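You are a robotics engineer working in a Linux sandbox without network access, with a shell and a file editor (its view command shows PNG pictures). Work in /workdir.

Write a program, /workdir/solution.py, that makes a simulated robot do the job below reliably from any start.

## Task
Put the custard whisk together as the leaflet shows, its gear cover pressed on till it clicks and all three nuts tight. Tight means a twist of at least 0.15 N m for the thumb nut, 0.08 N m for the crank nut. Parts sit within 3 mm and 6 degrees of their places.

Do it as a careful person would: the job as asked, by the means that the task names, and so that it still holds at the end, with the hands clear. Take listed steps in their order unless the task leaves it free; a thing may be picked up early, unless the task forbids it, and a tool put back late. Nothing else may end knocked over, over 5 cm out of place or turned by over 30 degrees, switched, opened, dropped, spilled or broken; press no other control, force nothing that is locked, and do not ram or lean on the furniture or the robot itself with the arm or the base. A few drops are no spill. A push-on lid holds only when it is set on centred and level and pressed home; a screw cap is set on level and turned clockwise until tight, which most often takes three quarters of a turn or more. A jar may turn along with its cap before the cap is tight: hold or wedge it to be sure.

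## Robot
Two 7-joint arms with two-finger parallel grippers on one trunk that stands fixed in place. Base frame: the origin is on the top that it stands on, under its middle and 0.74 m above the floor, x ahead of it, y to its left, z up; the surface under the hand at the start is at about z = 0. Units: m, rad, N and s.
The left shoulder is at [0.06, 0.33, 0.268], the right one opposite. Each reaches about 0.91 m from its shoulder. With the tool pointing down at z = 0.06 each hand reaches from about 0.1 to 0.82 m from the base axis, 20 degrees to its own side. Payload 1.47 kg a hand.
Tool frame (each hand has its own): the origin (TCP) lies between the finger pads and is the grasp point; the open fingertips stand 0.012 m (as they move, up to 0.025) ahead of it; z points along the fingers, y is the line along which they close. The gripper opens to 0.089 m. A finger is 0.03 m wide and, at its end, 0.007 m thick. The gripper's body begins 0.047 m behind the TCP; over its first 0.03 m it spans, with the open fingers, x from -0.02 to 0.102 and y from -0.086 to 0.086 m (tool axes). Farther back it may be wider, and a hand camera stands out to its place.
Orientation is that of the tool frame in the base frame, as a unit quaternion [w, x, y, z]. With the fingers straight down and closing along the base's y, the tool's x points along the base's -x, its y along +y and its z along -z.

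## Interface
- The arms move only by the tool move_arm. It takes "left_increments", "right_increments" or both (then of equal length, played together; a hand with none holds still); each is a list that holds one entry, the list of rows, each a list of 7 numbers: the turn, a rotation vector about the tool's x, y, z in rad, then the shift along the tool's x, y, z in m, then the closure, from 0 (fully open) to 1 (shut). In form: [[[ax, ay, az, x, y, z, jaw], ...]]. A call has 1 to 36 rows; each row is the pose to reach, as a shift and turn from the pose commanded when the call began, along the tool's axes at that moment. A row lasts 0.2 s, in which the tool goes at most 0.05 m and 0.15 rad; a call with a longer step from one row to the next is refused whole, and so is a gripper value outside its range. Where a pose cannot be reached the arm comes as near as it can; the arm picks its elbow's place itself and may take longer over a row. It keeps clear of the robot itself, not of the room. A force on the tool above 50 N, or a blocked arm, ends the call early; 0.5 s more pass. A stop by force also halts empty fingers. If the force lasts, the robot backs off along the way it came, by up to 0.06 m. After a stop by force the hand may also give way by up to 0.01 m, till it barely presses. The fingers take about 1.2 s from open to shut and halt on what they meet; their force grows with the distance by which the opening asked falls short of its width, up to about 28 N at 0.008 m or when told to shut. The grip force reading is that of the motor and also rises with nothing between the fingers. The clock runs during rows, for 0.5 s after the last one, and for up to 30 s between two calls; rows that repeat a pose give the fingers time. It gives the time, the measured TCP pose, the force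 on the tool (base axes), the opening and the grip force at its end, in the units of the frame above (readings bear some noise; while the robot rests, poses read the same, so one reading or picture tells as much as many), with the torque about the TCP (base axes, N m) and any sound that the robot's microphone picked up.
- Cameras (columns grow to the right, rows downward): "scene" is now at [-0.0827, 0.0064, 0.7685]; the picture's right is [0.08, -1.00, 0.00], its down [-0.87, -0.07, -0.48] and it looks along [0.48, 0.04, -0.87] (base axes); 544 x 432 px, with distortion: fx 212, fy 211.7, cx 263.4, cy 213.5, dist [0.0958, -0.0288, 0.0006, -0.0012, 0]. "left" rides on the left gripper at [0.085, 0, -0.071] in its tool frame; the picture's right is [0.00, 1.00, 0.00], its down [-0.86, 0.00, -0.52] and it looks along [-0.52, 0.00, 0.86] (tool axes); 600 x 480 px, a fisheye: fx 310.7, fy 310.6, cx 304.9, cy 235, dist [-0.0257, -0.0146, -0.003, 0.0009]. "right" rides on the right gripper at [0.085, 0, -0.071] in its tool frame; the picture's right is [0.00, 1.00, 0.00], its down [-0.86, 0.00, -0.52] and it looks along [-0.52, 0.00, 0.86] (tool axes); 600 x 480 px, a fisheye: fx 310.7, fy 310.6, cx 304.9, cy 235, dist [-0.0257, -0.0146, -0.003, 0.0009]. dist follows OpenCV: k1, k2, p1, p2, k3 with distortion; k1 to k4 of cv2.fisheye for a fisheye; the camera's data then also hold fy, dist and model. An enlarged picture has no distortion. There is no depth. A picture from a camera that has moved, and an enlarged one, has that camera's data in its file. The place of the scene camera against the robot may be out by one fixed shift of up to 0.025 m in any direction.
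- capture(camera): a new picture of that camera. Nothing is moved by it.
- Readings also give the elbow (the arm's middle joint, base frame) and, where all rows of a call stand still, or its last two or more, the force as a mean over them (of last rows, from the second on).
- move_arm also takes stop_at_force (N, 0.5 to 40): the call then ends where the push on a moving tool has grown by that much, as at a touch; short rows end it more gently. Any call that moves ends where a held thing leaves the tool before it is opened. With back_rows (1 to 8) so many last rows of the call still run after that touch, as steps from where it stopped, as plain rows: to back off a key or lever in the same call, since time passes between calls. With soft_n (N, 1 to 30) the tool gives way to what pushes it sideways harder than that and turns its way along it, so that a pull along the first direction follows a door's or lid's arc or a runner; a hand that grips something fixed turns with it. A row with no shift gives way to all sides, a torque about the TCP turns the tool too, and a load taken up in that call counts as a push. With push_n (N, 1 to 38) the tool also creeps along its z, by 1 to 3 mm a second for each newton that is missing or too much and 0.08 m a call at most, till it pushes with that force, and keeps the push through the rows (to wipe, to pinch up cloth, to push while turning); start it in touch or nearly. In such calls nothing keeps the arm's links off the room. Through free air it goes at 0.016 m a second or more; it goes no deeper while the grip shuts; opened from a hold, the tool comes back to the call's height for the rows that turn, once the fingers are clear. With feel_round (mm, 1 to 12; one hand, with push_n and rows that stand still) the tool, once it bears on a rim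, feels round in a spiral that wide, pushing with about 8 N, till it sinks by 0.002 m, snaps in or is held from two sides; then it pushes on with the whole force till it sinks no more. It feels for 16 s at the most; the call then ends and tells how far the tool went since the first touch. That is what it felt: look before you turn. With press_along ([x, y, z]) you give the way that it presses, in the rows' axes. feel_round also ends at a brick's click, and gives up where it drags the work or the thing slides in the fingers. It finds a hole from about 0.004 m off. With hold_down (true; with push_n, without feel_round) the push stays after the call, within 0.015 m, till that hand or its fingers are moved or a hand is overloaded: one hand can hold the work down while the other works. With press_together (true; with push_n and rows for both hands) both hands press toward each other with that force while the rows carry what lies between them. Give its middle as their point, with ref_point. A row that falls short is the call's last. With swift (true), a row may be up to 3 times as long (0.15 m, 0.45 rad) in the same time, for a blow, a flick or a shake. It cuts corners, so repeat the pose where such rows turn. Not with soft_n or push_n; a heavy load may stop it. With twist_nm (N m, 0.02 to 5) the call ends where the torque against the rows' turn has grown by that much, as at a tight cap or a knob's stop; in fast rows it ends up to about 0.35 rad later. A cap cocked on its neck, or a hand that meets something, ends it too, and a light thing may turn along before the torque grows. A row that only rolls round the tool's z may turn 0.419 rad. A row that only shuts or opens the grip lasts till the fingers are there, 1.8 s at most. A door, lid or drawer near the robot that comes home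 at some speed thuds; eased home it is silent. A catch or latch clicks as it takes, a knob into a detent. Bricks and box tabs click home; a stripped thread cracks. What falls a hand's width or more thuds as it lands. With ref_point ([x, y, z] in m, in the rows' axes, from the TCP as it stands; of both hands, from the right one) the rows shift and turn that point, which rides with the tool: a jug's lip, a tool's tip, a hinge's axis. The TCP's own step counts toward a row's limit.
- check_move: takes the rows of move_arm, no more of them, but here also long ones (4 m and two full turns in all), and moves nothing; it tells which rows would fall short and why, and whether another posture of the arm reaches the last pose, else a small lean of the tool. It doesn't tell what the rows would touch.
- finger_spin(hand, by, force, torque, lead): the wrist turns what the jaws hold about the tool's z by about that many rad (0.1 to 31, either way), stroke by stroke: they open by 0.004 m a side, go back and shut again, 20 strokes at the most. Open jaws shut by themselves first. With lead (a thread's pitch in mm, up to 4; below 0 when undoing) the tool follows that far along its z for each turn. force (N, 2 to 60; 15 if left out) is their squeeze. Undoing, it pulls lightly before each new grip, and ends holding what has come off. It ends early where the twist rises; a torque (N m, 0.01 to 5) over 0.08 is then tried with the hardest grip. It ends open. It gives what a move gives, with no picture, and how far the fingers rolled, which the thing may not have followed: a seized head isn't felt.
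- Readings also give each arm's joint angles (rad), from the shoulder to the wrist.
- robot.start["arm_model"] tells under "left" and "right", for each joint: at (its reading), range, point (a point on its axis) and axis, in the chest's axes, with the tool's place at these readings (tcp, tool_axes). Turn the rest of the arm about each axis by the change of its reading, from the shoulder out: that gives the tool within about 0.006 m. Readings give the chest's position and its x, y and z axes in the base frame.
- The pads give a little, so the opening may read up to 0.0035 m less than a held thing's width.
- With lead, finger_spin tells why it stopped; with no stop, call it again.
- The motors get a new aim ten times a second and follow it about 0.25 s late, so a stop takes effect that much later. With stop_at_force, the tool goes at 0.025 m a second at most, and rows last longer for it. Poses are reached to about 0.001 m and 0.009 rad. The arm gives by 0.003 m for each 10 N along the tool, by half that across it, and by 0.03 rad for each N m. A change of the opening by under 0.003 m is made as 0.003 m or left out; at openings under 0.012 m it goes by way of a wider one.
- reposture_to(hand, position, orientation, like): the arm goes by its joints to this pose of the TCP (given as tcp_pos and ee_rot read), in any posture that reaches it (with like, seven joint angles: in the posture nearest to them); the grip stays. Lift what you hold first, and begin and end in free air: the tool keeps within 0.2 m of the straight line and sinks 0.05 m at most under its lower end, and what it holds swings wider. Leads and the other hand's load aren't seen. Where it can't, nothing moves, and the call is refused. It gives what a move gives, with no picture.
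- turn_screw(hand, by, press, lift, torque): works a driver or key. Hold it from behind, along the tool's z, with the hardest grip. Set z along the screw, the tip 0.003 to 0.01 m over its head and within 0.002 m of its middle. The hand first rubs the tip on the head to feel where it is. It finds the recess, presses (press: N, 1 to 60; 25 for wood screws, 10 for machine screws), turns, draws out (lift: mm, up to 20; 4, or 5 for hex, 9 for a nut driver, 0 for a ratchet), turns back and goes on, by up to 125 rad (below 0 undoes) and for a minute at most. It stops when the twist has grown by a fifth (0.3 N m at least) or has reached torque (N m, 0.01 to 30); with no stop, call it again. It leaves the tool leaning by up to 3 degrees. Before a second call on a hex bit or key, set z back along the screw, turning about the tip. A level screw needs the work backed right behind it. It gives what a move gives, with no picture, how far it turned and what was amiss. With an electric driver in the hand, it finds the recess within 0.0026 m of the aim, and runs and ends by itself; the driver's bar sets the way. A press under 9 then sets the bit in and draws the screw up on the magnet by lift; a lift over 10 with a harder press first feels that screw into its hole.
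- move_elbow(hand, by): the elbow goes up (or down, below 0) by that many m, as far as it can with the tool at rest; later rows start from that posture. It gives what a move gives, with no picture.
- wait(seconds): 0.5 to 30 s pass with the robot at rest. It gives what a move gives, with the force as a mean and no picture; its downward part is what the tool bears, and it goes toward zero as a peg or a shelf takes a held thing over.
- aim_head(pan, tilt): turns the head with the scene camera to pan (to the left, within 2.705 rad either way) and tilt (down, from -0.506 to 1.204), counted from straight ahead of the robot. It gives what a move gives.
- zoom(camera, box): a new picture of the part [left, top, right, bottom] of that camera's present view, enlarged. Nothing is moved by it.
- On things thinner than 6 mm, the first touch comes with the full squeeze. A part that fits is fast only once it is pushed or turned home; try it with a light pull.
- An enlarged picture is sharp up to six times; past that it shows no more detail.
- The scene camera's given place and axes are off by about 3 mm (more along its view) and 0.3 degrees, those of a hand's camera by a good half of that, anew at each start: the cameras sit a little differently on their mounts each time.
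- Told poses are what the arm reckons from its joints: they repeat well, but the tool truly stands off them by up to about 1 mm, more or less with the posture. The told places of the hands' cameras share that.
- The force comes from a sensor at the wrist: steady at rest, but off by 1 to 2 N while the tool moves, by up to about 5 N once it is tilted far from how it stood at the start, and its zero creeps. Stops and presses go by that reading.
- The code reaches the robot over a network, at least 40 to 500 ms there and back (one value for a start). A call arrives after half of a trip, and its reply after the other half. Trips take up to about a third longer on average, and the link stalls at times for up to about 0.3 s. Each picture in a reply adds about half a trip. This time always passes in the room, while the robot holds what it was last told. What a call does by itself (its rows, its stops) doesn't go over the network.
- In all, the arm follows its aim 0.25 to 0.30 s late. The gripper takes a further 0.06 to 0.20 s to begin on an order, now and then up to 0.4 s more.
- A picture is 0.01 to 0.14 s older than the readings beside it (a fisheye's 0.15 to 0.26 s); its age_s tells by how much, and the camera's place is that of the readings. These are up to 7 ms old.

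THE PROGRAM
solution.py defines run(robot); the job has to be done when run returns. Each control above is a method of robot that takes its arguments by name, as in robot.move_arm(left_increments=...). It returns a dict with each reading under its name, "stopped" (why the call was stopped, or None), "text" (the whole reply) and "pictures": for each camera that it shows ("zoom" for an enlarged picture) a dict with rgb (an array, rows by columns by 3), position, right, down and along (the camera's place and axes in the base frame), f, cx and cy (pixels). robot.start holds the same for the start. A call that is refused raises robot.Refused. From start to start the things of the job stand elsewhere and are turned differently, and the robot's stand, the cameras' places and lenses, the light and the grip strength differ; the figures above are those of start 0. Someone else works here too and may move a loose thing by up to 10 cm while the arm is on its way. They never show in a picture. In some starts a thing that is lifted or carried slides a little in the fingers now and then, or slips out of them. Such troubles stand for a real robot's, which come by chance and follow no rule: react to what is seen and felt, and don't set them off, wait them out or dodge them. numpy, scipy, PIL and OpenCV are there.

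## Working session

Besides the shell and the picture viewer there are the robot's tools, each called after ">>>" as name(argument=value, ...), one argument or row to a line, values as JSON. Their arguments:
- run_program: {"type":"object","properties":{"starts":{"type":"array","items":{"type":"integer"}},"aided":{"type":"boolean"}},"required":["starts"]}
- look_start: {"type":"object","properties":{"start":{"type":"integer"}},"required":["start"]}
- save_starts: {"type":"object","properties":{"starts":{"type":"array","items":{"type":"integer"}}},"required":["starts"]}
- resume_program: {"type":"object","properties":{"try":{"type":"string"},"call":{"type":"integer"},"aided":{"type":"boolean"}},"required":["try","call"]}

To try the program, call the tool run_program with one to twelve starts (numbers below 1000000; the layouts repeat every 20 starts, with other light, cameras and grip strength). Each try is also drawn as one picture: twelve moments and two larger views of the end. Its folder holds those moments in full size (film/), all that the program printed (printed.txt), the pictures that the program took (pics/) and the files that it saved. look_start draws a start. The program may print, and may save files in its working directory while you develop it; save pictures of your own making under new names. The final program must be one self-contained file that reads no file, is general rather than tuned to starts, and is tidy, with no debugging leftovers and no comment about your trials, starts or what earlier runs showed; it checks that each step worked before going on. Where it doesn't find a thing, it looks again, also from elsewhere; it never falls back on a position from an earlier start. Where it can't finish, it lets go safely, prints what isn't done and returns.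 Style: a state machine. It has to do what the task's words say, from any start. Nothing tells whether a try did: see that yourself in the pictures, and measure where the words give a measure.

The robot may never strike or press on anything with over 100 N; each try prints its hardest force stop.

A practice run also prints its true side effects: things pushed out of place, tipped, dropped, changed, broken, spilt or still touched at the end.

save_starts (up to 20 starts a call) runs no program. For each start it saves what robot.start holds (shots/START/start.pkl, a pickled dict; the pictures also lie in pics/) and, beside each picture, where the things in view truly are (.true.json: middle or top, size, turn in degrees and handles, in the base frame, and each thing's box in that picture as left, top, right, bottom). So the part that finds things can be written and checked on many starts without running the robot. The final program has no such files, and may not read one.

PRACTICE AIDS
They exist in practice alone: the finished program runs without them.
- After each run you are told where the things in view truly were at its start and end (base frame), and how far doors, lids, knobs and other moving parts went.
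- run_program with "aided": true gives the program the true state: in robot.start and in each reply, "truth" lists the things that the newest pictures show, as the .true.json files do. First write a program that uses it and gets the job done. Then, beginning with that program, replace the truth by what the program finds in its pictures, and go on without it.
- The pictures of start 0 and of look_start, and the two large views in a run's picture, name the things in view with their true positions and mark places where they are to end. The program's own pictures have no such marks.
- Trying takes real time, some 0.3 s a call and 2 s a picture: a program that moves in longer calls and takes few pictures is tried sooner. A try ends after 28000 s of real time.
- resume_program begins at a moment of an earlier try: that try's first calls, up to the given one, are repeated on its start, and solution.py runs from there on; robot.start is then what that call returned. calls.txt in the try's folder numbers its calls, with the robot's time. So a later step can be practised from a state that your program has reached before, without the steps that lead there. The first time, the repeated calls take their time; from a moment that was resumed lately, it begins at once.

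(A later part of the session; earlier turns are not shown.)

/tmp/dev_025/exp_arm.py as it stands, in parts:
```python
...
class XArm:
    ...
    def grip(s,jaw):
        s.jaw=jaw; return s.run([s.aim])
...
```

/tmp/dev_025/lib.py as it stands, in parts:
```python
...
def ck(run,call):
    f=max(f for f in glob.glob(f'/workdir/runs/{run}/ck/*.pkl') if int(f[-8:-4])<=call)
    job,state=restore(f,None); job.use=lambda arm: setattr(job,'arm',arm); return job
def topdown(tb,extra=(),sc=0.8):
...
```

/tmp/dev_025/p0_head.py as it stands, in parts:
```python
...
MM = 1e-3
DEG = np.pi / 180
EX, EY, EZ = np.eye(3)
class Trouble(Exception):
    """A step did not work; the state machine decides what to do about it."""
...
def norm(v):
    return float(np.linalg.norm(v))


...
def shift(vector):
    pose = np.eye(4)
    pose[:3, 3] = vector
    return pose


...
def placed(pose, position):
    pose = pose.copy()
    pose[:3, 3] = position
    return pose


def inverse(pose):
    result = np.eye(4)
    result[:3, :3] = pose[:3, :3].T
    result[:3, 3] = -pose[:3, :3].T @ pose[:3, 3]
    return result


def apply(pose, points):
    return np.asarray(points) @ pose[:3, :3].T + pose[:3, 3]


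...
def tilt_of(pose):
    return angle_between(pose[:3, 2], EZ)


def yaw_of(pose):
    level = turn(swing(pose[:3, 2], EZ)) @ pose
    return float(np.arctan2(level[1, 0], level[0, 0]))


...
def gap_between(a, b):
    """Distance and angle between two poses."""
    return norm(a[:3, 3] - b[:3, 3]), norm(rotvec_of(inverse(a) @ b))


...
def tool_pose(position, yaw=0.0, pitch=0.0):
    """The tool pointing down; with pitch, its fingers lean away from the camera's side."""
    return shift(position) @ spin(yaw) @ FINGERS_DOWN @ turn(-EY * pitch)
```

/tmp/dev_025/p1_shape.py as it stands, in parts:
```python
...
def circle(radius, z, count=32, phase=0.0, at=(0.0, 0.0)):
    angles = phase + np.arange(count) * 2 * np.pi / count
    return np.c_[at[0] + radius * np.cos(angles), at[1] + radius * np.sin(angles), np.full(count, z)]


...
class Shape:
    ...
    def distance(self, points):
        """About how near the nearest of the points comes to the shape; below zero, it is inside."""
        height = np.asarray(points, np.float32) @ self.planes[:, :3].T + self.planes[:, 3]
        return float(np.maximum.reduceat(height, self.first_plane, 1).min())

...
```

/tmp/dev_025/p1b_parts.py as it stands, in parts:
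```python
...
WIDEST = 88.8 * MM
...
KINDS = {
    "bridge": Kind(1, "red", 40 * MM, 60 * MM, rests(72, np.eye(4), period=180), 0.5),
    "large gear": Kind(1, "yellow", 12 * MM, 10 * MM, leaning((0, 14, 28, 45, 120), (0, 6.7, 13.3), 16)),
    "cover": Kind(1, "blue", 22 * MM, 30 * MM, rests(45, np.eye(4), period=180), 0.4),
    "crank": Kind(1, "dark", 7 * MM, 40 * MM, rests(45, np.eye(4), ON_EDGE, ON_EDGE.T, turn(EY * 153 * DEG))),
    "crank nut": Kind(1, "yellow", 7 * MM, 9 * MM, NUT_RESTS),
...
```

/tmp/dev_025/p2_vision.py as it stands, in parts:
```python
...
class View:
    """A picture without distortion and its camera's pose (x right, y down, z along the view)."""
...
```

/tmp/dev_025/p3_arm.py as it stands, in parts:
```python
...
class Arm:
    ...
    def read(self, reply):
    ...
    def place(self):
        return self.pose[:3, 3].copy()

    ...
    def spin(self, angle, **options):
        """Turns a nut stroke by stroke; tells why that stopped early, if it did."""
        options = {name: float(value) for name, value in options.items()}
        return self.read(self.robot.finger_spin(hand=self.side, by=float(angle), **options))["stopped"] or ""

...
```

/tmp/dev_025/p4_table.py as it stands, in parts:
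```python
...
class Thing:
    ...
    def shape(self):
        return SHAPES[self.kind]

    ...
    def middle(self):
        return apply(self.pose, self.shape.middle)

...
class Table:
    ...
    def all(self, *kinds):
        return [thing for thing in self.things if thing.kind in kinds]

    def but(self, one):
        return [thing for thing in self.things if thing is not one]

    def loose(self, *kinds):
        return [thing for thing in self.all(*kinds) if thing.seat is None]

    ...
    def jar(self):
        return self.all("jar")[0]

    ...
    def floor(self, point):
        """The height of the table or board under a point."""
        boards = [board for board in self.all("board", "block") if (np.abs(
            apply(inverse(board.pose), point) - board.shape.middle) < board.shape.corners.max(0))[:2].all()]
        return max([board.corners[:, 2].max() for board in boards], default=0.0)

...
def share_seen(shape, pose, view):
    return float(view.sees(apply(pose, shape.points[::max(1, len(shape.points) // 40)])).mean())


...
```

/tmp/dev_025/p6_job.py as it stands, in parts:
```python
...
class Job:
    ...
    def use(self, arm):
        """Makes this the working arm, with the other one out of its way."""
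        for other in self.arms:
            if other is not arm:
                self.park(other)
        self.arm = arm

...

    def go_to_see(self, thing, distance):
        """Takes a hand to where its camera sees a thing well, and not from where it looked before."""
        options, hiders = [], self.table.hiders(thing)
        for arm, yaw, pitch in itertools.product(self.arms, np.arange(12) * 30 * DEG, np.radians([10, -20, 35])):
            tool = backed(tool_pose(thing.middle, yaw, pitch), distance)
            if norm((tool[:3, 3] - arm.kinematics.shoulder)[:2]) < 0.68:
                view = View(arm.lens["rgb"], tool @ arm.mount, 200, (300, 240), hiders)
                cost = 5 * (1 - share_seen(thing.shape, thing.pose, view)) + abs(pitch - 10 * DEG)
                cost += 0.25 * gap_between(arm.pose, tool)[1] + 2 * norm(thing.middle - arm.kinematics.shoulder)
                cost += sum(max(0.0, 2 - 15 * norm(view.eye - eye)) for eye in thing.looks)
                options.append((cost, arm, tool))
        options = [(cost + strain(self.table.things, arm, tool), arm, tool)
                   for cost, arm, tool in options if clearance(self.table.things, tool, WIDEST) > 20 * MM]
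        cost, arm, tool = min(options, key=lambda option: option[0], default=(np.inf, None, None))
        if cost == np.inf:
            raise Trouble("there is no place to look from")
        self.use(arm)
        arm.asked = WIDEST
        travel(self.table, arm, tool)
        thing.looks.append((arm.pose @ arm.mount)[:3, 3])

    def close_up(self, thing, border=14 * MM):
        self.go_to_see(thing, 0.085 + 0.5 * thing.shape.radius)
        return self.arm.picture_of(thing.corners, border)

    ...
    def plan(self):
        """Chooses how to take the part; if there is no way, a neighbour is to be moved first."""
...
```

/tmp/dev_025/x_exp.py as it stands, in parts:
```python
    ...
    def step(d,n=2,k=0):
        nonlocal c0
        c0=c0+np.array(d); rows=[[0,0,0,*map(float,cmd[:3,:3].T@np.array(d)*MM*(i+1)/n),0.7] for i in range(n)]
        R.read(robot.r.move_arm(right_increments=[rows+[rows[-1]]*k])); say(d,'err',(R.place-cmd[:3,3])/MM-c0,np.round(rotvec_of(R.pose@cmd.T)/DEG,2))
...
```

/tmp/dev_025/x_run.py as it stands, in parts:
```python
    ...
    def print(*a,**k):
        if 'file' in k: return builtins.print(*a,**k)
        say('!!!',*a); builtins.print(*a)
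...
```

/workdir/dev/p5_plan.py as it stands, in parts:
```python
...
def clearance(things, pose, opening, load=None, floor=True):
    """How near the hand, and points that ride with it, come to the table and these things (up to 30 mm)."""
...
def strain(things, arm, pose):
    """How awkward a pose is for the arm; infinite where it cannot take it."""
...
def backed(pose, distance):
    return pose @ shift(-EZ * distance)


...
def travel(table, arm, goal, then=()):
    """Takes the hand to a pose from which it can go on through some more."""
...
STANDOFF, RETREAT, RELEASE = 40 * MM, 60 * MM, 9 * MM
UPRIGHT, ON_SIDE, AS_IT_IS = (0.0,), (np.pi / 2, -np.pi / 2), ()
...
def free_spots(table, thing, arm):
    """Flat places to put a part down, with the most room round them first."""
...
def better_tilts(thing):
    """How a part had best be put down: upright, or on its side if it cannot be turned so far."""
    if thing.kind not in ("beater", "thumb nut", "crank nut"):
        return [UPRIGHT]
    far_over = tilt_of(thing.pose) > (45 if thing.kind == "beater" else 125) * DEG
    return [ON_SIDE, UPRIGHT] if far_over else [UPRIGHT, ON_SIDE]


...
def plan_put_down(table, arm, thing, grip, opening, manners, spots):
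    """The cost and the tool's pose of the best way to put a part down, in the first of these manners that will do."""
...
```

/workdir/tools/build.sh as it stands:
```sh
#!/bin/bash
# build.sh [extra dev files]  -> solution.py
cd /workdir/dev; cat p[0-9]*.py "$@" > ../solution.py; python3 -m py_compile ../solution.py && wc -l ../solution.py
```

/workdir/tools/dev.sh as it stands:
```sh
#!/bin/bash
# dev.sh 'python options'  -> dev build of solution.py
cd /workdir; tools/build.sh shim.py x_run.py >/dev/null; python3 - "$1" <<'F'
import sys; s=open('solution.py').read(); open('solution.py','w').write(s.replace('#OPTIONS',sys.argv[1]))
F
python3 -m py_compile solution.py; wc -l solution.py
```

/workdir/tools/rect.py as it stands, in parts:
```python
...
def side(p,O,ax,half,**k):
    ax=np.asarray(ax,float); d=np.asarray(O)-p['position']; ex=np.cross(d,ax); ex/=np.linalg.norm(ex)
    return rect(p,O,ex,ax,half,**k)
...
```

```bash
cd /workdir; python3 - <<'E'
p='dev/p6_job.py'; s=open(p).read()
old=s[s.index('    def go_to_see(self, thing, distance):'):s.index('    def close_up(')]
new='''    def viewpoints(self, thing, distance):
        """Cost, arm and tool's pose for each place from which to look at a thing; places used before cost more."""
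        things, hiders = self.table.things, self.table.hiders(thing)
        for arm, yaw, pitch in itertools.product(self.arms, np.arange(12) * 30 * DEG, np.radians([10, -20, 35])):
            tool = backed(tool_pose(thing.middle, yaw, pitch), distance)
            if norm((tool[:3, 3] - arm.kinematics.shoulder)[:2]) < 0.68 and clearance(things, tool, WIDEST) > 20 * MM:
                view = View(arm.lens["rgb"], tool @ arm.mount, 200, (300, 240), hiders)
                cost = 5 * (1 - share_seen(thing.shape, thing.pose, view)) + abs(pitch - 10 * DEG)
                cost += 0.25 * gap_between(arm.pose, tool)[1] + 2 * norm(thing.middle - arm.kinematics.shoulder)
                cost += sum(max(0.0, 2 - 15 * norm(view.eye - eye)) for eye in thing.looks)
                yield cost + strain(things, arm, tool), arm, tool

    def go_to_see(self, thing, distance):
        """Takes a hand to where its camera sees a thing well: from this far, or farther if it is hemmed in."""
        options = [(cost + 30 * farther, arm, tool)
                   for farther in (0, 0.035, 0.08) for cost, arm, tool in self.viewpoints(thing, distance + farther)]
        cost, arm, tool = min(options, key=lambda option: option[0], default=(np.inf, None, None))
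        if cost == np.inf:
            raise Trouble("there is no place to look from")
        self.use(arm)
        arm.asked = WIDEST
        travel(self.table, arm, tool)
        thing.looks.append((arm.pose @ arm.mount)[:3, 3])

'''
s=s.replace(old,new); open(p,'w').write(s)
E
cat > /tmp/t65.py <<'E'
exec(open('/workdir/dev/lib.py').read())
job=ck('025_start65',157); th=job.thing; tb=job.table
for th in tb.loose(*KINDS):
  t=time.time(); d=0.085+0.5*th.shape.radius
  print(th.kind,['%.2f'%min([c for c,a,T in job.viewpoints(th,d+f)],default=np.inf) for f in (0,0.035,0.08)],'%.1fs'%(time.time()-t))
E
OMP_NUM_THREADS=1 python3 /tmp/t65.py; for r in 79 87 60 61 62 68 77; do echo; python3 tools/lg.py 025_start$r | cut -c1-220; done | head -150
```

```text
large gear ['1.26', '1.20', '1.15'] 2.5s
cover ['1.41', '1.39', '1.37'] 2.6s
crank ['1.27', '1.24', '1.21'] 2.0s
crank nut ['1.35', '1.32', '1.29'] 2.3s
thumb nut ['inf', '1.40', '1.37'] 1.0s
small gear ['1.32', '1.27', '1.23'] 2.1s
small gear ['1.70', '1.68', '1.54'] 1.2s

33 plan right fitting False cost 0.91 open 26 pitch -90 [324.4 216.9 46.3] t178.9 y-98.5
81 plan left fitting False cost 1.50 open 20 pitch -130 [260.2 344.4 53.6] t162.0 y-16.9
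173 #173 L finger_spin {'by': 31.0, 'lead': 1.0, 'torque': 0.255} [381.9 -76.8 123.5] F [-0.6 -0.2 0. ] M [ 0.04 -0.11 0.03] op37.6 q7 -0.31 ['fingers rolled: 4.049', 'strokes: 4', 'stopped: the twist at the wrist rose t
179 plan left fitting False cost 0.97 open 43 pitch -50 [259.8 449. 30.4] t139.9 y-77.8
182 !!! thumb nut: the grasp does not suit it after all
183 plan left fitting False cost 0.47 open 43 pitch -60 [260. 447.4 30.5] t149.0 y-77.6
221 #221 L 3 {'push_n': 10, 'feel_round': 2.5, } [412.4 97.4 128.5] F [-0.3 -0.5 0. ] M [ 0.06 -0.18 0.03] op24.8 q7 1.78 ['the left tool went since the first touch: [-0.0009, 0.0022, -0.0058]', 'stopped in row 3 (left h
227 #227 L finger_spin {'by': 21.327435169826618, 'lead': 1.0, 'torque': 0.255} [412.2 96.1 122. ] F [-0.6 -0.3 -0.4] M [ 0.04 -0.12 0.03] op37.6 q7 -0.62 ['fingers rolled: 1.815', 'strokes: 3', 'stopped: the twist at th
376 #376 R finger_spin {'by': 31.0, 'lead': 1.0, 'torque': 0.136} [397.1 9.3 161.3] F [-0.3 -1.3 -0.2] M [ 0.18 -0.02 0. ] op34.0 q7 -0.09 ['fingers rolled: 3.194', 'strokes: 4', 'stopped: the twist at the wrist rose to 
381 !!! The whisk is together.

99 #99 L 3 {'push_n': 10, 'feel_round': 2.5, } [322.5 49.7 125.6] F [ 2. -1.7 -1.7] M [-0.02 -0.01 0.03] op8.1 q7 -0.56 ['the left tool went since the first touch: [-0.0014, 0.0013, 0.0002]', 'stopped in row 3 (left hand
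131 #131 L finger_spin {'by': 28.05582938313604, 'lead': 1.0, 'torque': 0.255} [236.9 30.8 121.7] F [-0.1 -0.5 0.1] M [ 0.07 -0.02 0.01] op37.1 q7 -1.31 ['fingers rolled: 5.393', 'strokes: 4', 'stopped: the twist at the 
162 #162 R finger_spin {'by': 31.0, 'lead': 1.0, 'torque': 0.255} [411.4 66.4 124.5] F [-0.3 0.2 0. ] M [-0.03 -0.06 0. ] op37.7 q7 0.00 ['fingers rolled: 3.595', 'strokes: 4', 'stopped: the twist at the wrist rose to th
323 #323 R finger_spin {'by': 23.82463459445452, 'lead': 1.0, 'torque': 0.136} [324. 49. 159.6] F [-0.4 -0.1 0.5] M [-0.01 -0.07 0. ] op34.5 q7 -0.19 ['fingers rolled: 4.067', 'strokes: 4', 'stopped: the twist at the wri
328 !!! The whisk is together.

105 plan left fitting False cost 0.33 open 43 pitch 10 [202.3 490.5 29.7] t170.0 y-122.0
145 #145 L finger_spin {'by': 21.826818774940946, 'lead': 1.0, 'torque': 0.255} [336.9 18.6 119.9] F [0.1 0.3 0.2] M [-0.05 0.01 0.01] op38.3 q7 0.51 ['fingers rolled: 3.595', 'strokes: 4', 'stopped: the twist at the wri
171 #171 L 3 {'push_n': 10, 'feel_round': 2.5, } [186.5 113.1 129.2] F [-0.4 -0.5 0.3] M [ 0.01 -0.05 0.01] op24.1 q7 -2.48 ['the left tool went since the first touch: [-0.0015, 0.0007, -0.0059]', 'stopped in row 3 (left
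177 #177 L finger_spin {'by': 25.27102884633795, 'lead': 1.0, 'torque': 0.255} [187.5 113. 120.1] F [-0.2 0.5 0.4] M [-0.08 -0.04 0.01] op37.3 q7 -1.83 ['fingers rolled: 5.393', 'strokes: 4', 'stopped: the twist at the w
307 plan right fitting False cost 0.88 open 41 pitch -170 [ 483.2 -314.7 29.1] t170.0 y176.4
326 plan right fitting False cost 0.38 open 41 pitch 40 [ 475.7 -311.7 30.3] t158.8 y93.5
366 #366 R finger_spin {'by': 20.43423297065092, 'lead': 1.0, 'torque': 0.136} [261.8 65.1 159.2] F [-0.2 0. 0.3] M [-0.01 -0.07 0.01] op33.7 q7 1.00 ['fingers rolled: 2.426', 'strokes: 3', 'stopped: the twist at the wri
371 !!! The whisk is together.

38 !!! beater: the beater is not where it was
114 plan left fitting False cost 0.88 open 43 pitch 20 [162.4 477.1 40.4] t160.0 y-155.1
153 #153 L finger_spin {'by': 31.0, 'lead': 1.0, 'torque': 0.255} [150.6 74.1 123.4] F [ 0.1 0.2 -0.1] M [-0.04 0.02 -0.01] op37.8 q7 -1.13 ['fingers rolled: 1.815', 'strokes: 3', 'stopped: the twist at the wrist rose to
182 #182 L finger_spin {'by': 29.43069291403129, 'lead': 1.0, 'torque': 0.255} [323.7 109.9 122.2] F [ 0.1 0.2 -0.1] M [-0.05 0.02 -0.01] op37.8 q7 -1.62 ['fingers rolled: 2.409', 'strokes: 3', 'stopped: the twist at the
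222 plan right fitting False cost 1.08 open 51 pitch 10 [ 84.2 -68.9 28.7] t170.0 y164.7
358 #358 R finger_spin {'by': 15.367823385050869, 'lead': 1.0, 'torque': 0.136} [239.7 92.2 159.3] F [-0.5 -0.2 -0.4] M [ 0.03 -0.06 -0.02] op34.6 q7 -0.04 ['fingers rolled: 4.503', 'strokes: 4', 'stopped: the twist at t
363 !!! The whisk is together.

104 plan left fitting False cost 0.26 open 43 pitch 20 [227.5 383.1 29.9] t160.0 y-167.6
145 #145 L finger_spin {'by': 31.0, 'lead': 1.0, 'torque': 0.255} [367.9 -34.5 123.1] F [ 0.2 -0.3 -0.1] M [ 0.05 0.04 -0.01] op37.6 q7 -0.16 ['fingers rolled: 4.014', 'strokes: 4', 'stopped: the twist at the wrist rose 
174 #174 R finger_spin {'by': 9.455664512932083, 'lead': 1.0, 'torque': 0.255} [366.9 141.9 119.3] F [0.1 0.7 0.6] M [-0.12 0.01 0. ] op37.2 q7 2.08 ['fingers rolled: 2.286', 'strokes: 3', 'stopped: the twist at the wris
334 #334 R 3 {'push_n': 10, 'feel_round': 2.5, } [367.1 54.1 165.3] F [ 0.8 -0.1 1.5] M [-0.01 0.07 -0.01] op22.0 q7 -0.24 ['the right tool went since the first touch: [0.0, -0.0007, -0.0054]', 'stopped in row 3 (right h
340 #340 R finger_spin {'by': 7.777949584840935, 'lead': 1.0, 'torque': 0.136} [367. 53.3 157.3] F [0.4 0.3 1.3] M [-0.07 0.06 0. ] op33.5 q7 1.61 ['fingers rolled: 2.286', 'strokes: 3', 'stopped: the twist at the wrist 
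345 !!! The whisk is together.

31 plan left fitting False cost 0.59 open 26 pitch 90 [357.8 344.6 44.6] t178.4 y-172.0
71 !!! beater: it does not stay in line with its seat
185 #185 L finger_spin {'by': 31.0, 'lead': 1.0, 'torque': 0.255} [430.7 13.3 123.2] F [ 0.5 0.3 -0.7] M [-0.03 0.07 -0.01] op37.6 q7 0.32 ['fingers rolled: 3.595', 'strokes: 4', 'stopped: the twist at the wrist rose to 
215 #215 R finger_spin {'by': 31.0, 'lead': 1.0, 'torque': 0.255} [394.8 185.8 122.6] F [ 0.5 -0.4 0.1] M [ 0.05 0.06 -0.02] op37.1 q7 -0.08 ['fingers rolled: 3.176', 'strokes: 4', 'stopped: the twist at the wrist rose t
294 #294 R 3 {'push_n': 10, 'feel_round': 2.5, } [414.3 97.6 145. ] F [ 1.3 2.2 -1. ] M [ 0.1 0.06 -0.03] op14.1 q7 1.54 ['the right tool went since the first touch: [-0.0005, -0.0012, -0.0004]', 'stopped in row 3 (right
333 !!! crank: the right arm did not get where it was sent (stopped in row 1 (right hand): the held thing left the tool
335 !!! crank: the crank is not where it was
383 #383 R finger_spin {'by': 10.858601421446231, 'lead': 1.0, 'torque': 0.136} [412.7 99.2 158.2] F [ 0.5 0.2 -0.5] M [-0.01 0.05 -0.04] op33.3 q7 1.28 ['fingers rolled: 2.409', 'strokes: 3', 'stopped: the twist at the 
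388 !!! The whisk is together.

118 #118 L finger_spin {'by': 30.398145834041497, 'lead': 1.0, 'torque': 0.255} [396.7 40.3 122.3] F [-0.1 -0.3 0.1] M [ 0.03 -0.01 0. ] op37.6 q7 0.00 ['fingers rolled: 3.194', 'strokes: 4', 'stopped: the twist at the w
150 #150 L finger_spin {'by': 26.049792609466056, 'lead': 1.0, 'torque': 0.255} [221.9 65.7 122. ] F [-0.8 -0.6 0.1] M [ 0.08 -0.14 0. ] op37.6 q7 -1.51 ['fingers rolled: 1.902', 'strokes: 3', 'stopped: the twist at the 
255 plan left fitting False cost 0.13 open 39 pitch -90 [ 141.4 -148.4 30.4] t178.3 y-134.4
325 #325 R finger_spin {'by': 27.444971071344362, 'lead': 1.0, 'torque': 0.136} [309.8 52.6 161.4] F [-0.2 0. -0.3] M [ 0.01 -0.03 0. ] op34.4 q7 0.36 ['fingers rolled: 4.939', 'strokes: 4', 'stopped: the twist at the wr
330 !!! The whisk is together.
```

```bash
cd /workdir; cat > tools/tfuzz.py <<'E'
# tfuzz.py seed n: planner only; the step's part is put somewhere hard, upright (beater: lying)
exec(open('/workdir/dev/lib.py').read())
cv2.setNumThreads(1)
say=lambda *a:0
rng=np.random.default_rng(int(sys.argv[1])); n=int(sys.argv[2]); ok=0
runs=[r for r in glob.glob('/workdir/runs/02[5-9]_start*') if os.path.exists(r+'/log.txt') and 'together' in open(r+'/log.txt').read()]
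import re
for k in range(n):
    run=runs[rng.integers(len(runs))]
    calls=re.findall(r'== plan (.*) call (\d+)',open(run+'/log.txt').read()); kind,call=calls[rng.integers(len(calls))]
    job=ck(run.split('/')[-1],int(call)); tb=job.table; th=job.thing
    if th.kind!=job.step.kind: continue
    for a in job.arms: a.refused=[]
    th.looks=[]; tilt=98 if kind=='beater' else 0
    if kind=='beater' and not 80<tilt_of(th.pose)/DEG<105: continue
    if kind!='beater' and tilt_of(th.pose)>10*DEG: continue
    R0=placed(th.pose,[0,0,0]); m0=th.middle.copy()
    for _ in range(200):
        if rng.random()<0.5: a=rng.uniform(0,6.28); xy=tb.jar.pose[:2,3]+rng.uniform(0.09,0.16)*np.array([np.cos(a),np.sin(a)])
        else: a=rng.uniform(0,6.28); xy=m0[:2]+rng.uniform(0.03,0.1)*np.array([np.cos(a),np.sin(a)])
        R=spin(rng.uniform(0,6.28))@R0
        p=np.r_[xy,0]; fls={tb.floor(p+q) for q in circle(0.7*th.shape.radius,0,8)}
        if len(fls)>1 or xy[0]<0.1: continue
        th.pose=shift(p+EZ*(fls.pop()-apply(R,th.shape.corners-th.shape.middle)[:,2].min()))@R@shift(-th.shape.middle)
        if all(o.shape.distance(apply(inverse(o.pose),apply(th.pose,th.shape.skin)))>12*MM for o in tb.but(th) if o.kind!='board') and xy[0]<tb.all('leaflet')[0].pose[0,3]-0.02: break
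    else: continue
    out='%s %s %s at %s jar %s:'%(run[-11:],call,kind,np.round(th.middle[:2]*1000),np.round(tb.jar.pose[:2,3]*1000)); t=time.time()
    for rnd in range(4):
        d=0.085+0.5*th.shape.radius
        if not any(c<np.inf for f in (0,0.035,0.08) for c,a,T in job.viewpoints(th,d+f)): out+=' NOVIEW'; break
        try: job.plan()
        except Trouble as e:
            out+=' FAIL'; cv2.imwrite('/workdir/v/fuzz_%s_%d.png'%(sys.argv[1],k),topdown(tb)); pickle.dump((run,call,th.pose),open('/tmp/fuzz_%s_%d.pkl'%(sys.argv[1],k),'wb')); break
        if job.fitting: out+=' fit(%s)'%job.arm.side[0]; ok+=1; break
        g=job.grasp; c,place=plan_put_down(tb,job.arm,th,g.grip,g.width+RELEASE,list(itertools.product([*better_tilts(th),AS_IT_IS],(False,True))),free_spots(tb,th,job.arm)); th.pose=place@g.grip; tl=tilt_of(th.pose)/DEG
        out+=' %s%s w%.0f p%.0f->t%.0f'%(job.arm.side[0],' bulk'*int(g.pinch.play!=4.5),g.width/MM,np.arctan2(-g.grip[0,2],-g.grip[2,2])/DEG,tl)
        if tl<60 and g.pinch.play==4.5: th.pose=placed(spin(yaw_of(th.pose)),[*th.middle[:2],tb.floor(th.middle)])
    print(k,out,'%.0fs'%(time.time()-t),flush=True)
print('ok',ok)
E
for s in 1 2; do OMP_NUM_THREADS=1 timeout 560 python3 tools/tfuzz.py $s 60 > /tmp/fuzz$s.txt 2>&1 & done; wait; cat /tmp/fuzz1.txt /tmp/fuzz2.txt | grep -v -E ': fit\(.\) [0-9]+s$' | cut -c1-170; cat /tmp/fuzz?.txt | wc -l
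```

```text
3 025_start77 304 crank nut at [188.  32.] jar [309.  54.]: l w23 p10->t0 fit(l) 74s
11 025_start77 231 cover at [151.  60.] jar [309.  53.]: FAIL 29s
12 025_start62 241 large gear at [476.  53.] jar [368.  54.]: r w14 p-10->t8 fit(r) 23s
15 025_start87 137 thumb nut at [225.  63.] jar [323.  49.]: r w25 p20->t0 fit(r) 117s
16 025_start68 221 small gear at [447. -28.] jar [413. 100.]: FAIL 183s
30 025_start79 31 beater at [429. -88.] jar [397.  11.]: l w8 p100->t90 fit(r) 31s
2 025_start60 151 thumb nut at [191. 167.] jar [263.  64.]: l w25 p30->t0 fit(l) 38s
10 025_start62 241 large gear at [416. 144.] jar [368.  54.]: l w14 p20->t0 fit(r) 28s
16 025_start87 32 beater at [241. -22.] jar [324.  49.]: l w8 p100->t90 fit(l) 18s
17 025_start62 314 crank nut at [401. 179.] jar [368.  54.]: l w23 p10->t0 fit(l) 68s
18 025_start79 31 beater at [468.  66.] jar [397.  11.]: l w8 p90->t90 fit(l) 29s
19 025_start77 231 cover at [402.  94.] jar [309.  53.]: FAIL 52s
37
```

```bash
cd /workdir; ls v/fuzz*; python3 - <<'E'
import cv2,glob,numpy as np
ims=[cv2.imread(f)[60:600,200:850] for f in sorted(glob.glob('/workdir/v/fuzz*'))]
cv2.imwrite('/workdir/v/a.png',np.hstack(ims))
E
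```

```text
v/fuzz_1_11.png
v/fuzz_1_16.png
v/fuzz_2_19.png
```

View /workdir/v/a.png

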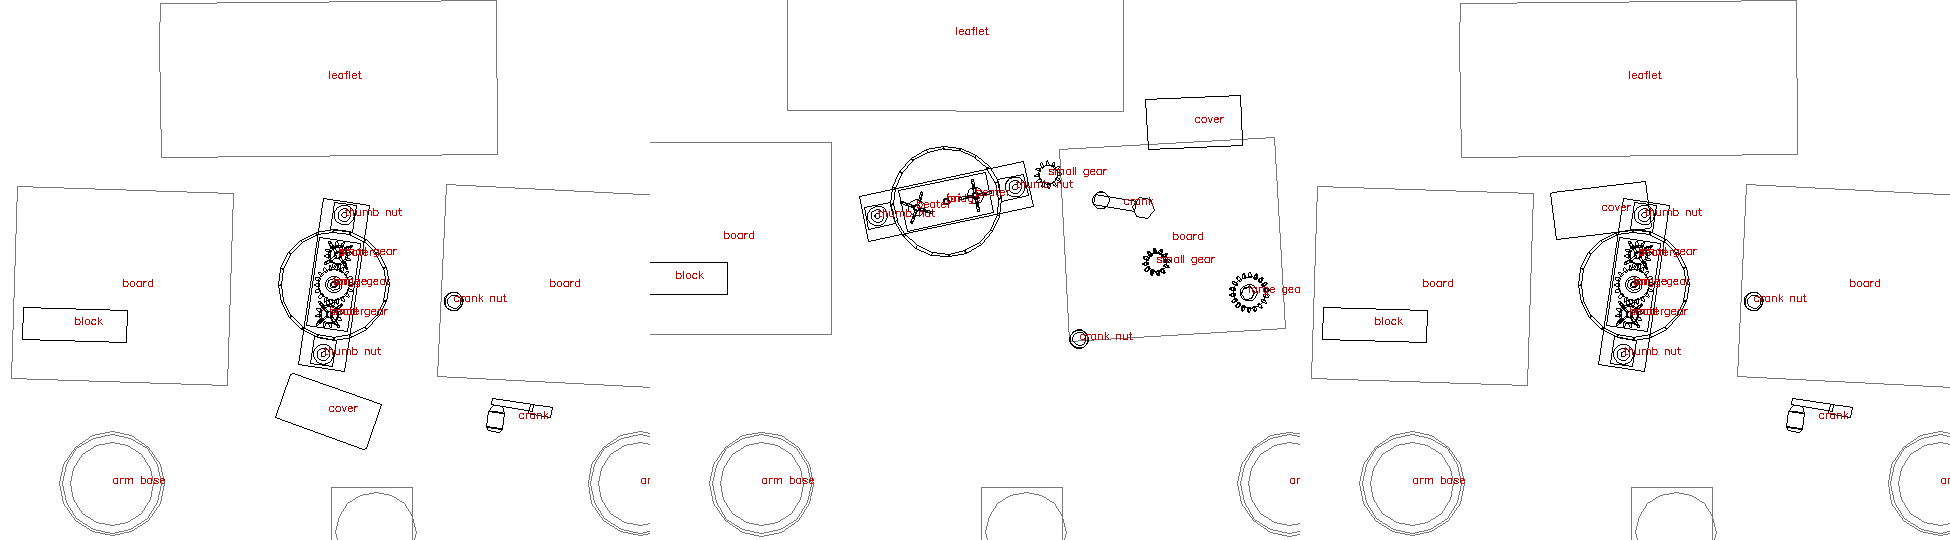

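```bash
cd /workdir; tools/dev.sh $'SPIN=31\nSTOP=lambda job,state: False'; rm -rf /tmp/dev_026; cp -r dev /tmp/dev_026
```

```text
2382 solution.py
```

>>> run_program(
  starts=[85,93,69,94,64,63,66,72],
)

```text
start 85: the program ran to its end; ended at 1224 s after 358 calls; force stops 0; side effects: none; picture: runs/026_start85/film.png
truly, at the start (base frame, m): whisk jar middle [0.371, 0.206, 0.053], turned -90.0 degrees; whisk bridge middle [0.468, 0.507, 0.04], turned -20.0 degrees; beater middle [0.237, 0.374, 0.025], turned 36.0 degrees; small gear middle [0.492, -0.192, 0.015], turned -36.0 degrees; beater middle [0.307, 0.413, 0.025], turned 60.0 degrees; small gear middle [0.318, -0.133, 0.016], turned 17.0 degrees; large gear middle [0.219, 0.11, 0.018], turned -163.0 degrees; crank middle [0.225, 0.003, 0.026], turned -168.0 degrees; thumb nut middle [0.222, 0.586, 0.019], turned -42.0 degrees; thumb nut middle [0.486, 0.261, 0.009], turned 25.0 degrees; gear cover middle [0.431, -0.057, 0.023], turned -102.0 degrees; crank nut middle [0.397, -0.171, 0.018], turned 72.0 degrees; gear board middle [0.368, -0.075, 0.005], turned -90.0 degrees; beater board middle [0.334, 0.468, 0.014], turned -86.0 degrees; whisk leaflet middle [0.622, 0.179, 0.133], turned -90.0 degrees
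truly, at the end (base frame, m): whisk jar middle [0.37, 0.206, 0.053], turned -90.0 degrees; whisk bridge middle [0.371, 0.206, 0.113], turned -90.0 degrees; beater middle [0.37, 0.168, 0.061], turned -92.0 degrees; small gear middle [0.371, 0.243, 0.102], turned 0.0 degrees; beater middle [0.371, 0.243, 0.061], turned 180.0 degrees; small gear middle [0.37, 0.168, 0.102], turned 89.0 degrees; large gear middle [0.371, 0.205, 0.114], turned -90.0 degrees; crank middle [0.371, 0.179, 0.138], turned -90.0 degrees; thumb nut middle [0.371, 0.294, 0.101], turned -154.0 degrees; thumb nut middle [0.37, 0.118, 0.101], turned -146.0 degrees; gear cover middle [0.371, 0.206, 0.105], turned -91.0 degrees; crank nut middle [0.371, 0.206, 0.14], turned 155.0 degrees; beater board middle [0.334, 0.468, 0.014], turned -86.0 degrees
small gear: the grasp does not suit it after all
The whisk is together.

start 93: the program ran to its end; ended at 1231 s after 378 calls; force stops 0; side effects: none; picture: runs/026_start93/film.png
truly, at the start (base frame, m): whisk jar middle [0.309, 0.035, 0.053], turned -93.0 degrees; whisk bridge middle [0.322, 0.405, 0.041], turned -85.0 degrees; beater middle [0.389, 0.237, 0.019], turned -180.0 degrees; small gear middle [0.181, 0.08, 0.006], turned -134.0 degrees; beater middle [0.218, 0.34, 0.061], turned 90.0 degrees; small gear middle [0.286, -0.241, 0.016], turned -97.0 degrees; large gear middle [0.401, -0.336, 0.023], turned 7.0 degrees; crank middle [0.171, -0.403, 0.012], turned -17.0 degrees; thumb nut middle [0.326, 0.21, 0.019], turned -3.0 degrees; thumb nut middle [0.127, 0.211, 0.009], turned 144.0 degrees; gear cover middle [0.114, -0.108, 0.019], turned 150.0 degrees; crank nut middle [0.305, -0.423, 0.008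], turned -26.0 degrees; whisk leaflet middle [0.524, 0.005, 0.133], turned -93.0 degrees; gear board middle [0.261, -0.223, 0.005], turned -91.0 degrees; beater board middle [0.268, 0.325, 0.014], turned -90.0 degrees
truly, at the end (base frame, m): whisk jar middle [0.309, 0.035, 0.053], turned -93.0 degrees; whisk bridge middle [0.308, 0.035, 0.113], turned 87.0 degrees; beater middle [0.31, 0.073, 0.061], turned -3.0 degrees; small gear middle [0.31, 0.072, 0.102], turned 177.0 degrees; beater middle [0.307, -0.002, 0.061], turned 4.0 degrees; small gear middle [0.307, -0.002, 0.102], turned -3.0 degrees; large gear middle [0.308, 0.035, 0.114], turned -33.0 degrees; crank middle [0.307, 0.009, 0.138], turned -93.0 degrees; thumb nut middle [0.304, -0.053, 0.101], turned 173.0 degrees; thumb nut middle [0.313, 0.123, 0.101], turned 80.0 degrees; gear cover middle [0.308, 0.035, 0.105], turned 87.0 degrees; crank nut middle [0.308, 0.035, 0.14], turned 71.0 degrees; gear board middle [0.261, -0.223, 0.005], turned -91.0 degrees; beater board middle [0.268, 0.325, 0.014], turned -90.0 degrees
thumb nut: the right arm has no clear way
thumb nut: the right arm has no clear way
thumb nut: the right arm did not get where it was sent (None)
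The whisk is together.

start 69: the program ran to its end; ended at 1417 s after 458 calls; force stops 0; side effects: none; picture: runs/026_start69/film.png
truly, at the start (base frame, m): whisk jar middle [0.385, 0.047, 0.053], turned -89.0 degrees; whisk bridge middle [0.407, 0.435, 0.041], turned 75.0 degrees; beater middle [0.455, 0.248, 0.025], turned 80.0 degrees; small gear middle [0.19, -0.04, 0.006], turned -136.0 degrees; beater middle [0.313, 0.371, 0.061], turned 90.0 degrees; small gear middle [0.326, -0.216, 0.016], turned 108.0 degrees; large gear middle [0.413, -0.4, 0.026], turned 126.0 degrees; crank middle [0.505, -0.385, 0.026], turned 1.0 degrees; thumb nut middle [0.268, 0.104, 0.009], turned 173.0 degrees; thumb nut middle [0.404, 0.205, 0.011], turned -49.0 degrees; gear cover middle [0.437, -0.215, 0.023], turned 173.0 degrees; crank nut middle [0.5, -0.3, 0.011], turned -93.0 degrees; whisk leaflet middle [0.612, 0.074, 0.133], turned -88.0 degrees; gear board middle [0.366, -0.255, 0.005], turned -92.0 degrees; beater board middle [0.363, 0.356, 0.014], turned -90.0 degrees
truly, at the end (base frame, m): whisk jar middle [0.384, 0.048, 0.053], turned -88.0 degrees; whisk bridge middle [0.385, 0.048, 0.113], turned 92.0 degrees; beater middle [0.383, 0.086, 0.061], turned 8.0 degrees; small gear middle [0.383, 0.085, 0.102], turned -88.0 degrees; beater middle [0.385, 0.011, 0.061], turned 85.0 degrees; small gear middle [0.385, 0.011, 0.102], turned -179.0 degrees; large gear middle [0.385, 0.048, 0.114], turned 151.0 degrees; crank middle [0.384, 0.074, 0.138], turned 91.0 degrees; thumb nut middle [0.386, -0.04, 0.101], turned -85.0 degrees; thumb nut middle [0.382, 0.136, 0.101], turned 145.0 degrees; gear cover middle [0.385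, 0.048, 0.105], turned -89.0 degrees; crank nut middle [0.385, 0.048, 0.14], turned 148.0 degrees; gear board middle [0.366, -0.255, 0.005], turned -92.0 degrees; beater board middle [0.363, 0.356, 0.014], turned -90.0 degrees
beater: it does not stay in line with its seat
beater: the left arm did not get where it was sent (stopped in row 2 (left hand): the force on the tool changed by as much as was asked; the commanded pose now lies on the row's line, as far along as the tool got)
beater: the beater is not where it was
bridge: the left arm did not get where it was sent (stopped in row 1 (left hand): the held thing left the tool; the commanded pose is now the measured one)
bridge: the bridge is not where it was
The whisk is together.

start 94: the program ran to its end; ended at 1101 s after 314 calls; force stops 0; side effects: none; picture: runs/026_start94/film.png
truly, at the start (base frame, m): whisk jar middle [0.387, 0.09, 0.053], turned 90.0 degrees; whisk bridge middle [0.477, 0.481, 0.041], turned -150.0 degrees; beater middle [0.469, 0.231, 0.051], turned 35.0 degrees; small gear middle [0.553, -0.276, 0.006], turned -77.0 degrees; beater middle [0.417, 0.346, 0.025], turned 75.0 degrees; small gear middle [0.36, -0.163, 0.016], turned -26.0 degrees; large gear middle [0.245, -0.112, 0.026], turned 31.0 degrees; crank middle [0.35, -0.104, 0.03], turned -4.0 degrees; thumb nut middle [0.284, 0.407, 0.019], turned -9.0 degrees; thumb nut middle [0.468, 0.353, 0.019], turned -44.0 degrees; gear cover middle [0.438, -0.113, 0.023], turned -93.0 degrees; crank nut middle [0.436, -0.268, 0.018], turned 142.0 degrees; gear board middle [0.37, -0.17, 0.005], turned -93.0 degrees; whisk leaflet middle [0.627, 0.084, 0.133], turned -90.0 degrees; beater board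 middle [0.368, 0.375, 0.014], turned -90.0 degrees
truly, at the end (base frame, m): whisk jar middle [0.387, 0.09, 0.053], turned 90.0 degrees; whisk bridge middle [0.387, 0.09, 0.113], turned 90.0 degrees; beater middle [0.387, 0.052, 0.061], turned 4.0 degrees; small gear middle [0.387, 0.052, 0.102], turned 1.0 degrees; beater middle [0.387, 0.127, 0.061], turned 0.0 degrees; small gear middle [0.386, 0.127, 0.102], turned 0.0 degrees; large gear middle [0.387, 0.09, 0.114], turned 90.0 degrees; crank middle [0.387, 0.116, 0.138], turned 90.0 degrees; thumb nut middle [0.387, 0.178, 0.101], turned -147.0 degrees; thumb nut middle [0.387, 0.002, 0.101], turned -166.0 degrees; gear cover middle [0.387, 0.09, 0.105], turned 90.0 degrees; crank nut middle [0.387, 0.09, 0.14], turned -148.0 degrees; beater board middle [0.368, 0.375, 0.014], turned -90.0 degrees; gear board middle [0.37, -0.17, 0.005], turned -93.0 degrees
thumb nut: the thumb nut cannot be taken as it lies
The whisk is together.

start 64: the program ran to its end; ended at 1296 s after 403 calls; force stops 0; side effects: none; picture: runs/026_start64/film.png
truly, at the start (base frame, m): whisk jar middle [0.409, 0.104, 0.053], turned -103.0 degrees; whisk bridge middle [0.22, 0.496, 0.039], turned 74.0 degrees; beater middle [0.222, 0.171, 0.051], turned 108.0 degrees; small gear middle [0.537, -0.177, 0.006], turned -103.0 degrees; beater middle [0.347, 0.375, 0.025], turned 28.0 degrees; small gear middle [0.343, -0.185, 0.016], turned -95.0 degrees; large gear middle [0.386, -0.077, 0.028], turned 153.0 degrees; crank middle [0.41, -0.348, 0.02], turned 102.0 degrees; thumb nut middle [0.508, 0.35, 0.009], turned -103.0 degrees; thumb nut middle [0.451, 0.311, 0.019], turned -99.0 degrees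; gear cover middle [0.194, -0.103, 0.013], turned 97.0 degrees; crank nut middle [0.199, 0.005, 0.008], turned -154.0 degrees; gear board middle [0.368, -0.175, 0.005], turned -90.0 degrees; beater board middle [0.347, 0.386, 0.014], turned -94.0 degrees; whisk leaflet middle [0.624, 0.127, 0.133], turned -90.0 degrees
truly, at the end (base frame, m): whisk jar middle [0.409, 0.104, 0.053], turned -102.0 degrees; whisk bridge middle [0.409, 0.104, 0.113], turned 78.0 degrees; beater middle [0.401, 0.067, 0.061], turned 171.0 degrees; small gear middle [0.417, 0.14, 0.102], turned -11.0 degrees; beater middle [0.417, 0.14, 0.061], turned 79.0 degrees; small gear middle [0.401, 0.067, 0.102], turned -12.0 degrees; large gear middle [0.409, 0.104, 0.114], turned -163.0 degrees; crank middle [0.403, 0.078, 0.138], turned -103.0 degrees; thumb nut middle [0.428, 0.189, 0.101], turned 31.0 degrees; thumb nut middle [0.39, 0.018, 0.101], turned -110.0 degrees; gear cover middle [0.409, 0.104, 0.105], turned -102.0 degrees; crank nut middle [0.409, 0.104, 0.14], turned -150.0 degrees; beater board middle [0.347, 0.386, 0.014], turned -94.0 degrees; gear board middle [0.368, -0.175, 0.005], turned -90.0 degrees
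The whisk is together.

start 63: the program ran to its end; ended at 1197 s after 340 calls; force stops 0; side effects: none; picture: runs/026_start63/film.png
truly, at the start (base frame, m): whisk jar middle [0.331, 0.096, 0.053], turned 120.0 degrees; whisk bridge middle [0.29, 0.558, 0.031], turned -178.0 degrees; beater middle [0.483, 0.229, 0.051], turned 100.0 degrees; small gear middle [0.384, -0.405, 0.006], turned -12.0 degrees; beater middle [0.421, 0.346, 0.025], turned 179.0 degrees; small gear middle [0.354, -0.148, 0.016], turned -96.0 degrees; large gear middle [0.363, -0.248, 0.028], turned 65.0 degrees; crank middle [0.243, -0.08, 0.03], turned 44.0 degrees; thumb nut middle [0.36, 0.485, 0.019], turned 45.0 degrees; thumb nut middle [0.346, 0.291, 0.019], turned -87.0 degrees; gear cover middle [0.449, -0.117, 0.023], turned -84.0 degrees; crank nut middle [0.48, -0.224, 0.018], turned -125.0 degrees; whisk leaflet middle [0.621, 0.121, 0.133], turned -91.0 degrees; gear board middle [0.368, -0.175, 0.005], turned -90.0 degrees; beater board middle [0.368, 0.375, 0.014], turned -90.0 degrees
truly, at the end (base frame, m): whisk jar middle [0.331, 0.097, 0.053], turned 119.0 degrees; whisk bridge middle [0.332, 0.097, 0.113], turned 119.0 degrees; beater middle [0.349, 0.065, 0.061], turned -155.0 degrees; small gear middle [0.313, 0.13, 0.102], turned 119.0 degrees; beater middle [0.313, 0.13, 0.061], turned -157.0 degrees; small gear middle [0.35, 0.064, 0.102], turned 29.0 degrees; large gear middle [0.332, 0.097, 0.114], turned 59.0 degrees; crank middle [0.319, 0.12, 0.138], turned 119.0 degrees; thumb nut middle [0.288, 0.174, 0.101], turned -32.0 degrees; thumb nut middle [0.374, 0.02, 0.101], turned -161.0 degrees; gear cover middle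 [0.332, 0.097, 0.105], turned -61.0 degrees; crank nut middle [0.332, 0.097, 0.14], turned 8.0 degrees; beater board middle [0.368, 0.375, 0.014], turned -90.0 degrees; gear board middle [0.368, -0.175, 0.005], turned -90.0 degrees
thumb nut: it is not home
The whisk is together.

start 66: the program ran to its end; ended at 1359 s after 389 calls; force stops 0; side effects: none; picture: runs/026_start66/film.png
truly, at the start (base frame, m): whisk jar middle [0.332, -0.007, 0.053], turned 97.0 degrees; whisk bridge middle [0.426, 0.42, 0.041], turned 7.0 degrees; beater middle [0.212, 0.38, 0.019], turned -19.0 degrees; small gear middle [0.427, -0.372, 0.016], turned -21.0 degrees; beater middle [0.367, 0.294, 0.025], turned 105.0 degrees; small gear middle [0.31, -0.246, 0.016], turned 45.0 degrees; large gear middle [0.431, -0.44, 0.018], turned 156.0 degrees; crank middle [0.388, -0.179, 0.03], turned 87.0 degrees; thumb nut middle [0.301, 0.196, 0.019], turned -22.0 degrees; thumb nut middle [0.237, 0.445, 0.009], turned -37.0 degrees; gear cover middle [0.189, -0.226, 0.018], turned -103.0 degrees; crank nut middle [0.309, -0.355, 0.018], turned 169.0 degrees; whisk leaflet middle [0.626, 0.059, 0.133], turned -91.0 degrees; beater board middle [0.352, 0.295, 0.014], turned -82.0 degrees; gear board middle [0.351, -0.276, 0.005], turned -89.0 degrees
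truly, at the end (base frame, m): whisk jar middle [0.331, -0.005, 0.053], turned 97.0 degrees; whisk bridge middle [0.331, -0.006, 0.113], turned -83.0 degrees; beater middle [0.336, -0.042, 0.061], turned -172.0 degrees; small gear middle [0.326, 0.032, 0.102], turned -174.0 degrees; beater middle [0.326, 0.032, 0.061], turned -174.0 degrees; small gear middle [0.336, -0.043, 0.102], turned 98.0 degrees; large gear middle [0.331, -0.005, 0.114], turned -23.0 degrees; crank middle [0.334, -0.031, 0.138], turned -83.0 degrees; thumb nut middle [0.342, -0.092, 0.101], turned -129.0 degrees; thumb nut middle [0.319, 0.082, 0.101], turned 162.0 degrees; gear cover middle [0.331, -0.006, 0.105], turned 98.0 degrees; crank nut middle [0.331, -0.006, 0.14], turned 115.0 degrees; gear board middle [0.351, -0.276, 0.005], turned -89.0 degrees; beater board middle [0.352, 0.295, 0.014], turned -82.0 degrees
beater: the grasp does not suit it after all
thumb nut: the thumb nut does not lie as it did
thumb nut: the thumb nut is not where it was
thumb nut: it is not home
The whisk is together.

start 72: the program ran to its end; ended at 467 s after 187 calls; force stops 0; side effects: none; picture: runs/026_start72/film.png
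truly, at the start (base frame, m): whisk jar middle [0.378, 0.194, 0.053], turned -99.0 degrees; whisk bridge middle [0.435, 0.458, 0.041], turned -108.0 degrees; beater middle [0.257, 0.502, 0.025], turned -134.0 degrees; small gear middle [0.502, -0.245, 0.006], turned -38.0 degrees; beater middle [0.318, 0.497, 0.061], turned 95.0 degrees; small gear middle [0.327, -0.021, 0.016], turned 103.0 degrees; large gear middle [0.215, 0.123, 0.018], turned 101.0 degrees; crank middle [0.272, -0.245, 0.02], turned 39.0 degrees; thumb nut middle [0.234, 0.46, 0.012], turned 85.0 degrees; thumb nut middle [0.248, 0.238, 0.009], turned 24.0 degrees; gear cover middle [0.249, -0.011, 0.023], turned 91.0 degrees; crank nut middle [0.336, -0.202, 0.018], turned -91.0 degrees; gear board middle [0.368, -0.075, 0.005], turned -90.0 degrees; whisk leaflet middle [0.625, 0.185, 0.133], turned -93.0 degrees; beater board middle [0.369, 0.487, 0.014], turned -85.0 degrees
truly, at the end (base frame, m): whisk jar middle [0.378, 0.194, 0.053], turned -99.0 degrees; whisk bridge middle [0.435, 0.458, 0.041], turned -108.0 degrees; beater middle [0.257, 0.502, 0.025], turned -134.0 degrees; small gear middle [0.502, -0.245, 0.006], turned -38.0 degrees; beater middle [0.373, 0.157, 0.061], turned -39.0 degrees; small gear middle [0.327, -0.021, 0.016], turned 103.0 degrees; large gear middle [0.215, 0.123, 0.018], turned 101.0 degrees; crank middle [0.272, -0.245, 0.02], turned 39.0 degrees; thumb nut middle [0.234, 0.46, 0.012], turned 85.0 degrees; thumb nut middle [0.248, 0.238, 0.009], turned 24.0 degrees; gear cover middle [0.249, -0.011, 0.023], turned 91.0 degrees; crank nut middle [0.336, -0.202, 0.018], turned -91.0 degrees; beater board middle [0.369, 0.487, 0.014], turned -85.0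 degrees
s line, as far along as the tool got)
beater: the left arm did not get where it was sent (stopped in row 5 (left hand): the force on the tool changed by as much as was asked; the commanded pose now lies on the row's line, as far along as the tool got)
beater: the left arm did not get where it was sent (stopped in row 5 (left hand): the force on the tool changed by as much as was asked; the commanded pose now lies on the row's line, as far along as the tool got)
beater: the left arm did not get where it was sent (stopped in row 5 (left hand): the force on the tool changed by as much as was asked; the commanded pose now lies on the row's line, as far along as the tool got)
beater: the left arm did not get where it was sent (stopped in row 5 (left hand): the force on the tool changed by as much as was asked; the commanded pose now lies on the row's line, as far along as the tool got)
beater: the left arm did not get where it was sent (stopped in row 5 (left hand): the force on the tool changed by as much as was asked; the commanded pose now lies on the row's line, as far along as the tool got)
beater: the left arm did not get where it was sent (stopped in row 5 (left hand): the force on the tool changed by as much as was asked; the commanded pose now lies on the row's line, as far along as the tool got)
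beater: the left arm did not get where it was sent (stopped in row 5 (left hand): the force on the tool changed by as much as was asked; the commanded pose now lies on the row's line, as far along as the tool got)
beater: the left arm did not get where it was sent (stopped in row 5 (left hand): the force on the tool changed by as much as was asked; the commanded pose now lies on the row's line, as far along as the tool got)
beater: the left arm did not get where it was sent (stopped in row 5 (left hand): the force on the tool changed by as much as was asked; the commanded pose now lies on the row's line, as far along as the tool got)
beater: the left arm did not get where it was sent (stopped in row 5 (left hand): the force on the tool changed by as much as was asked; the commanded pose now lies on the row's line, as far along as the tool got)
beater: the left arm did not get where it was sent (stopped in row 5 (left hand): the force on the tool changed by as much as was asked; the commanded pose now lies on the row's line, as far along as the tool got)
Not done: beater, bridge, thumb nut, thumb nut, small gear, small gear, large gear, cover, crank, crank nut
```

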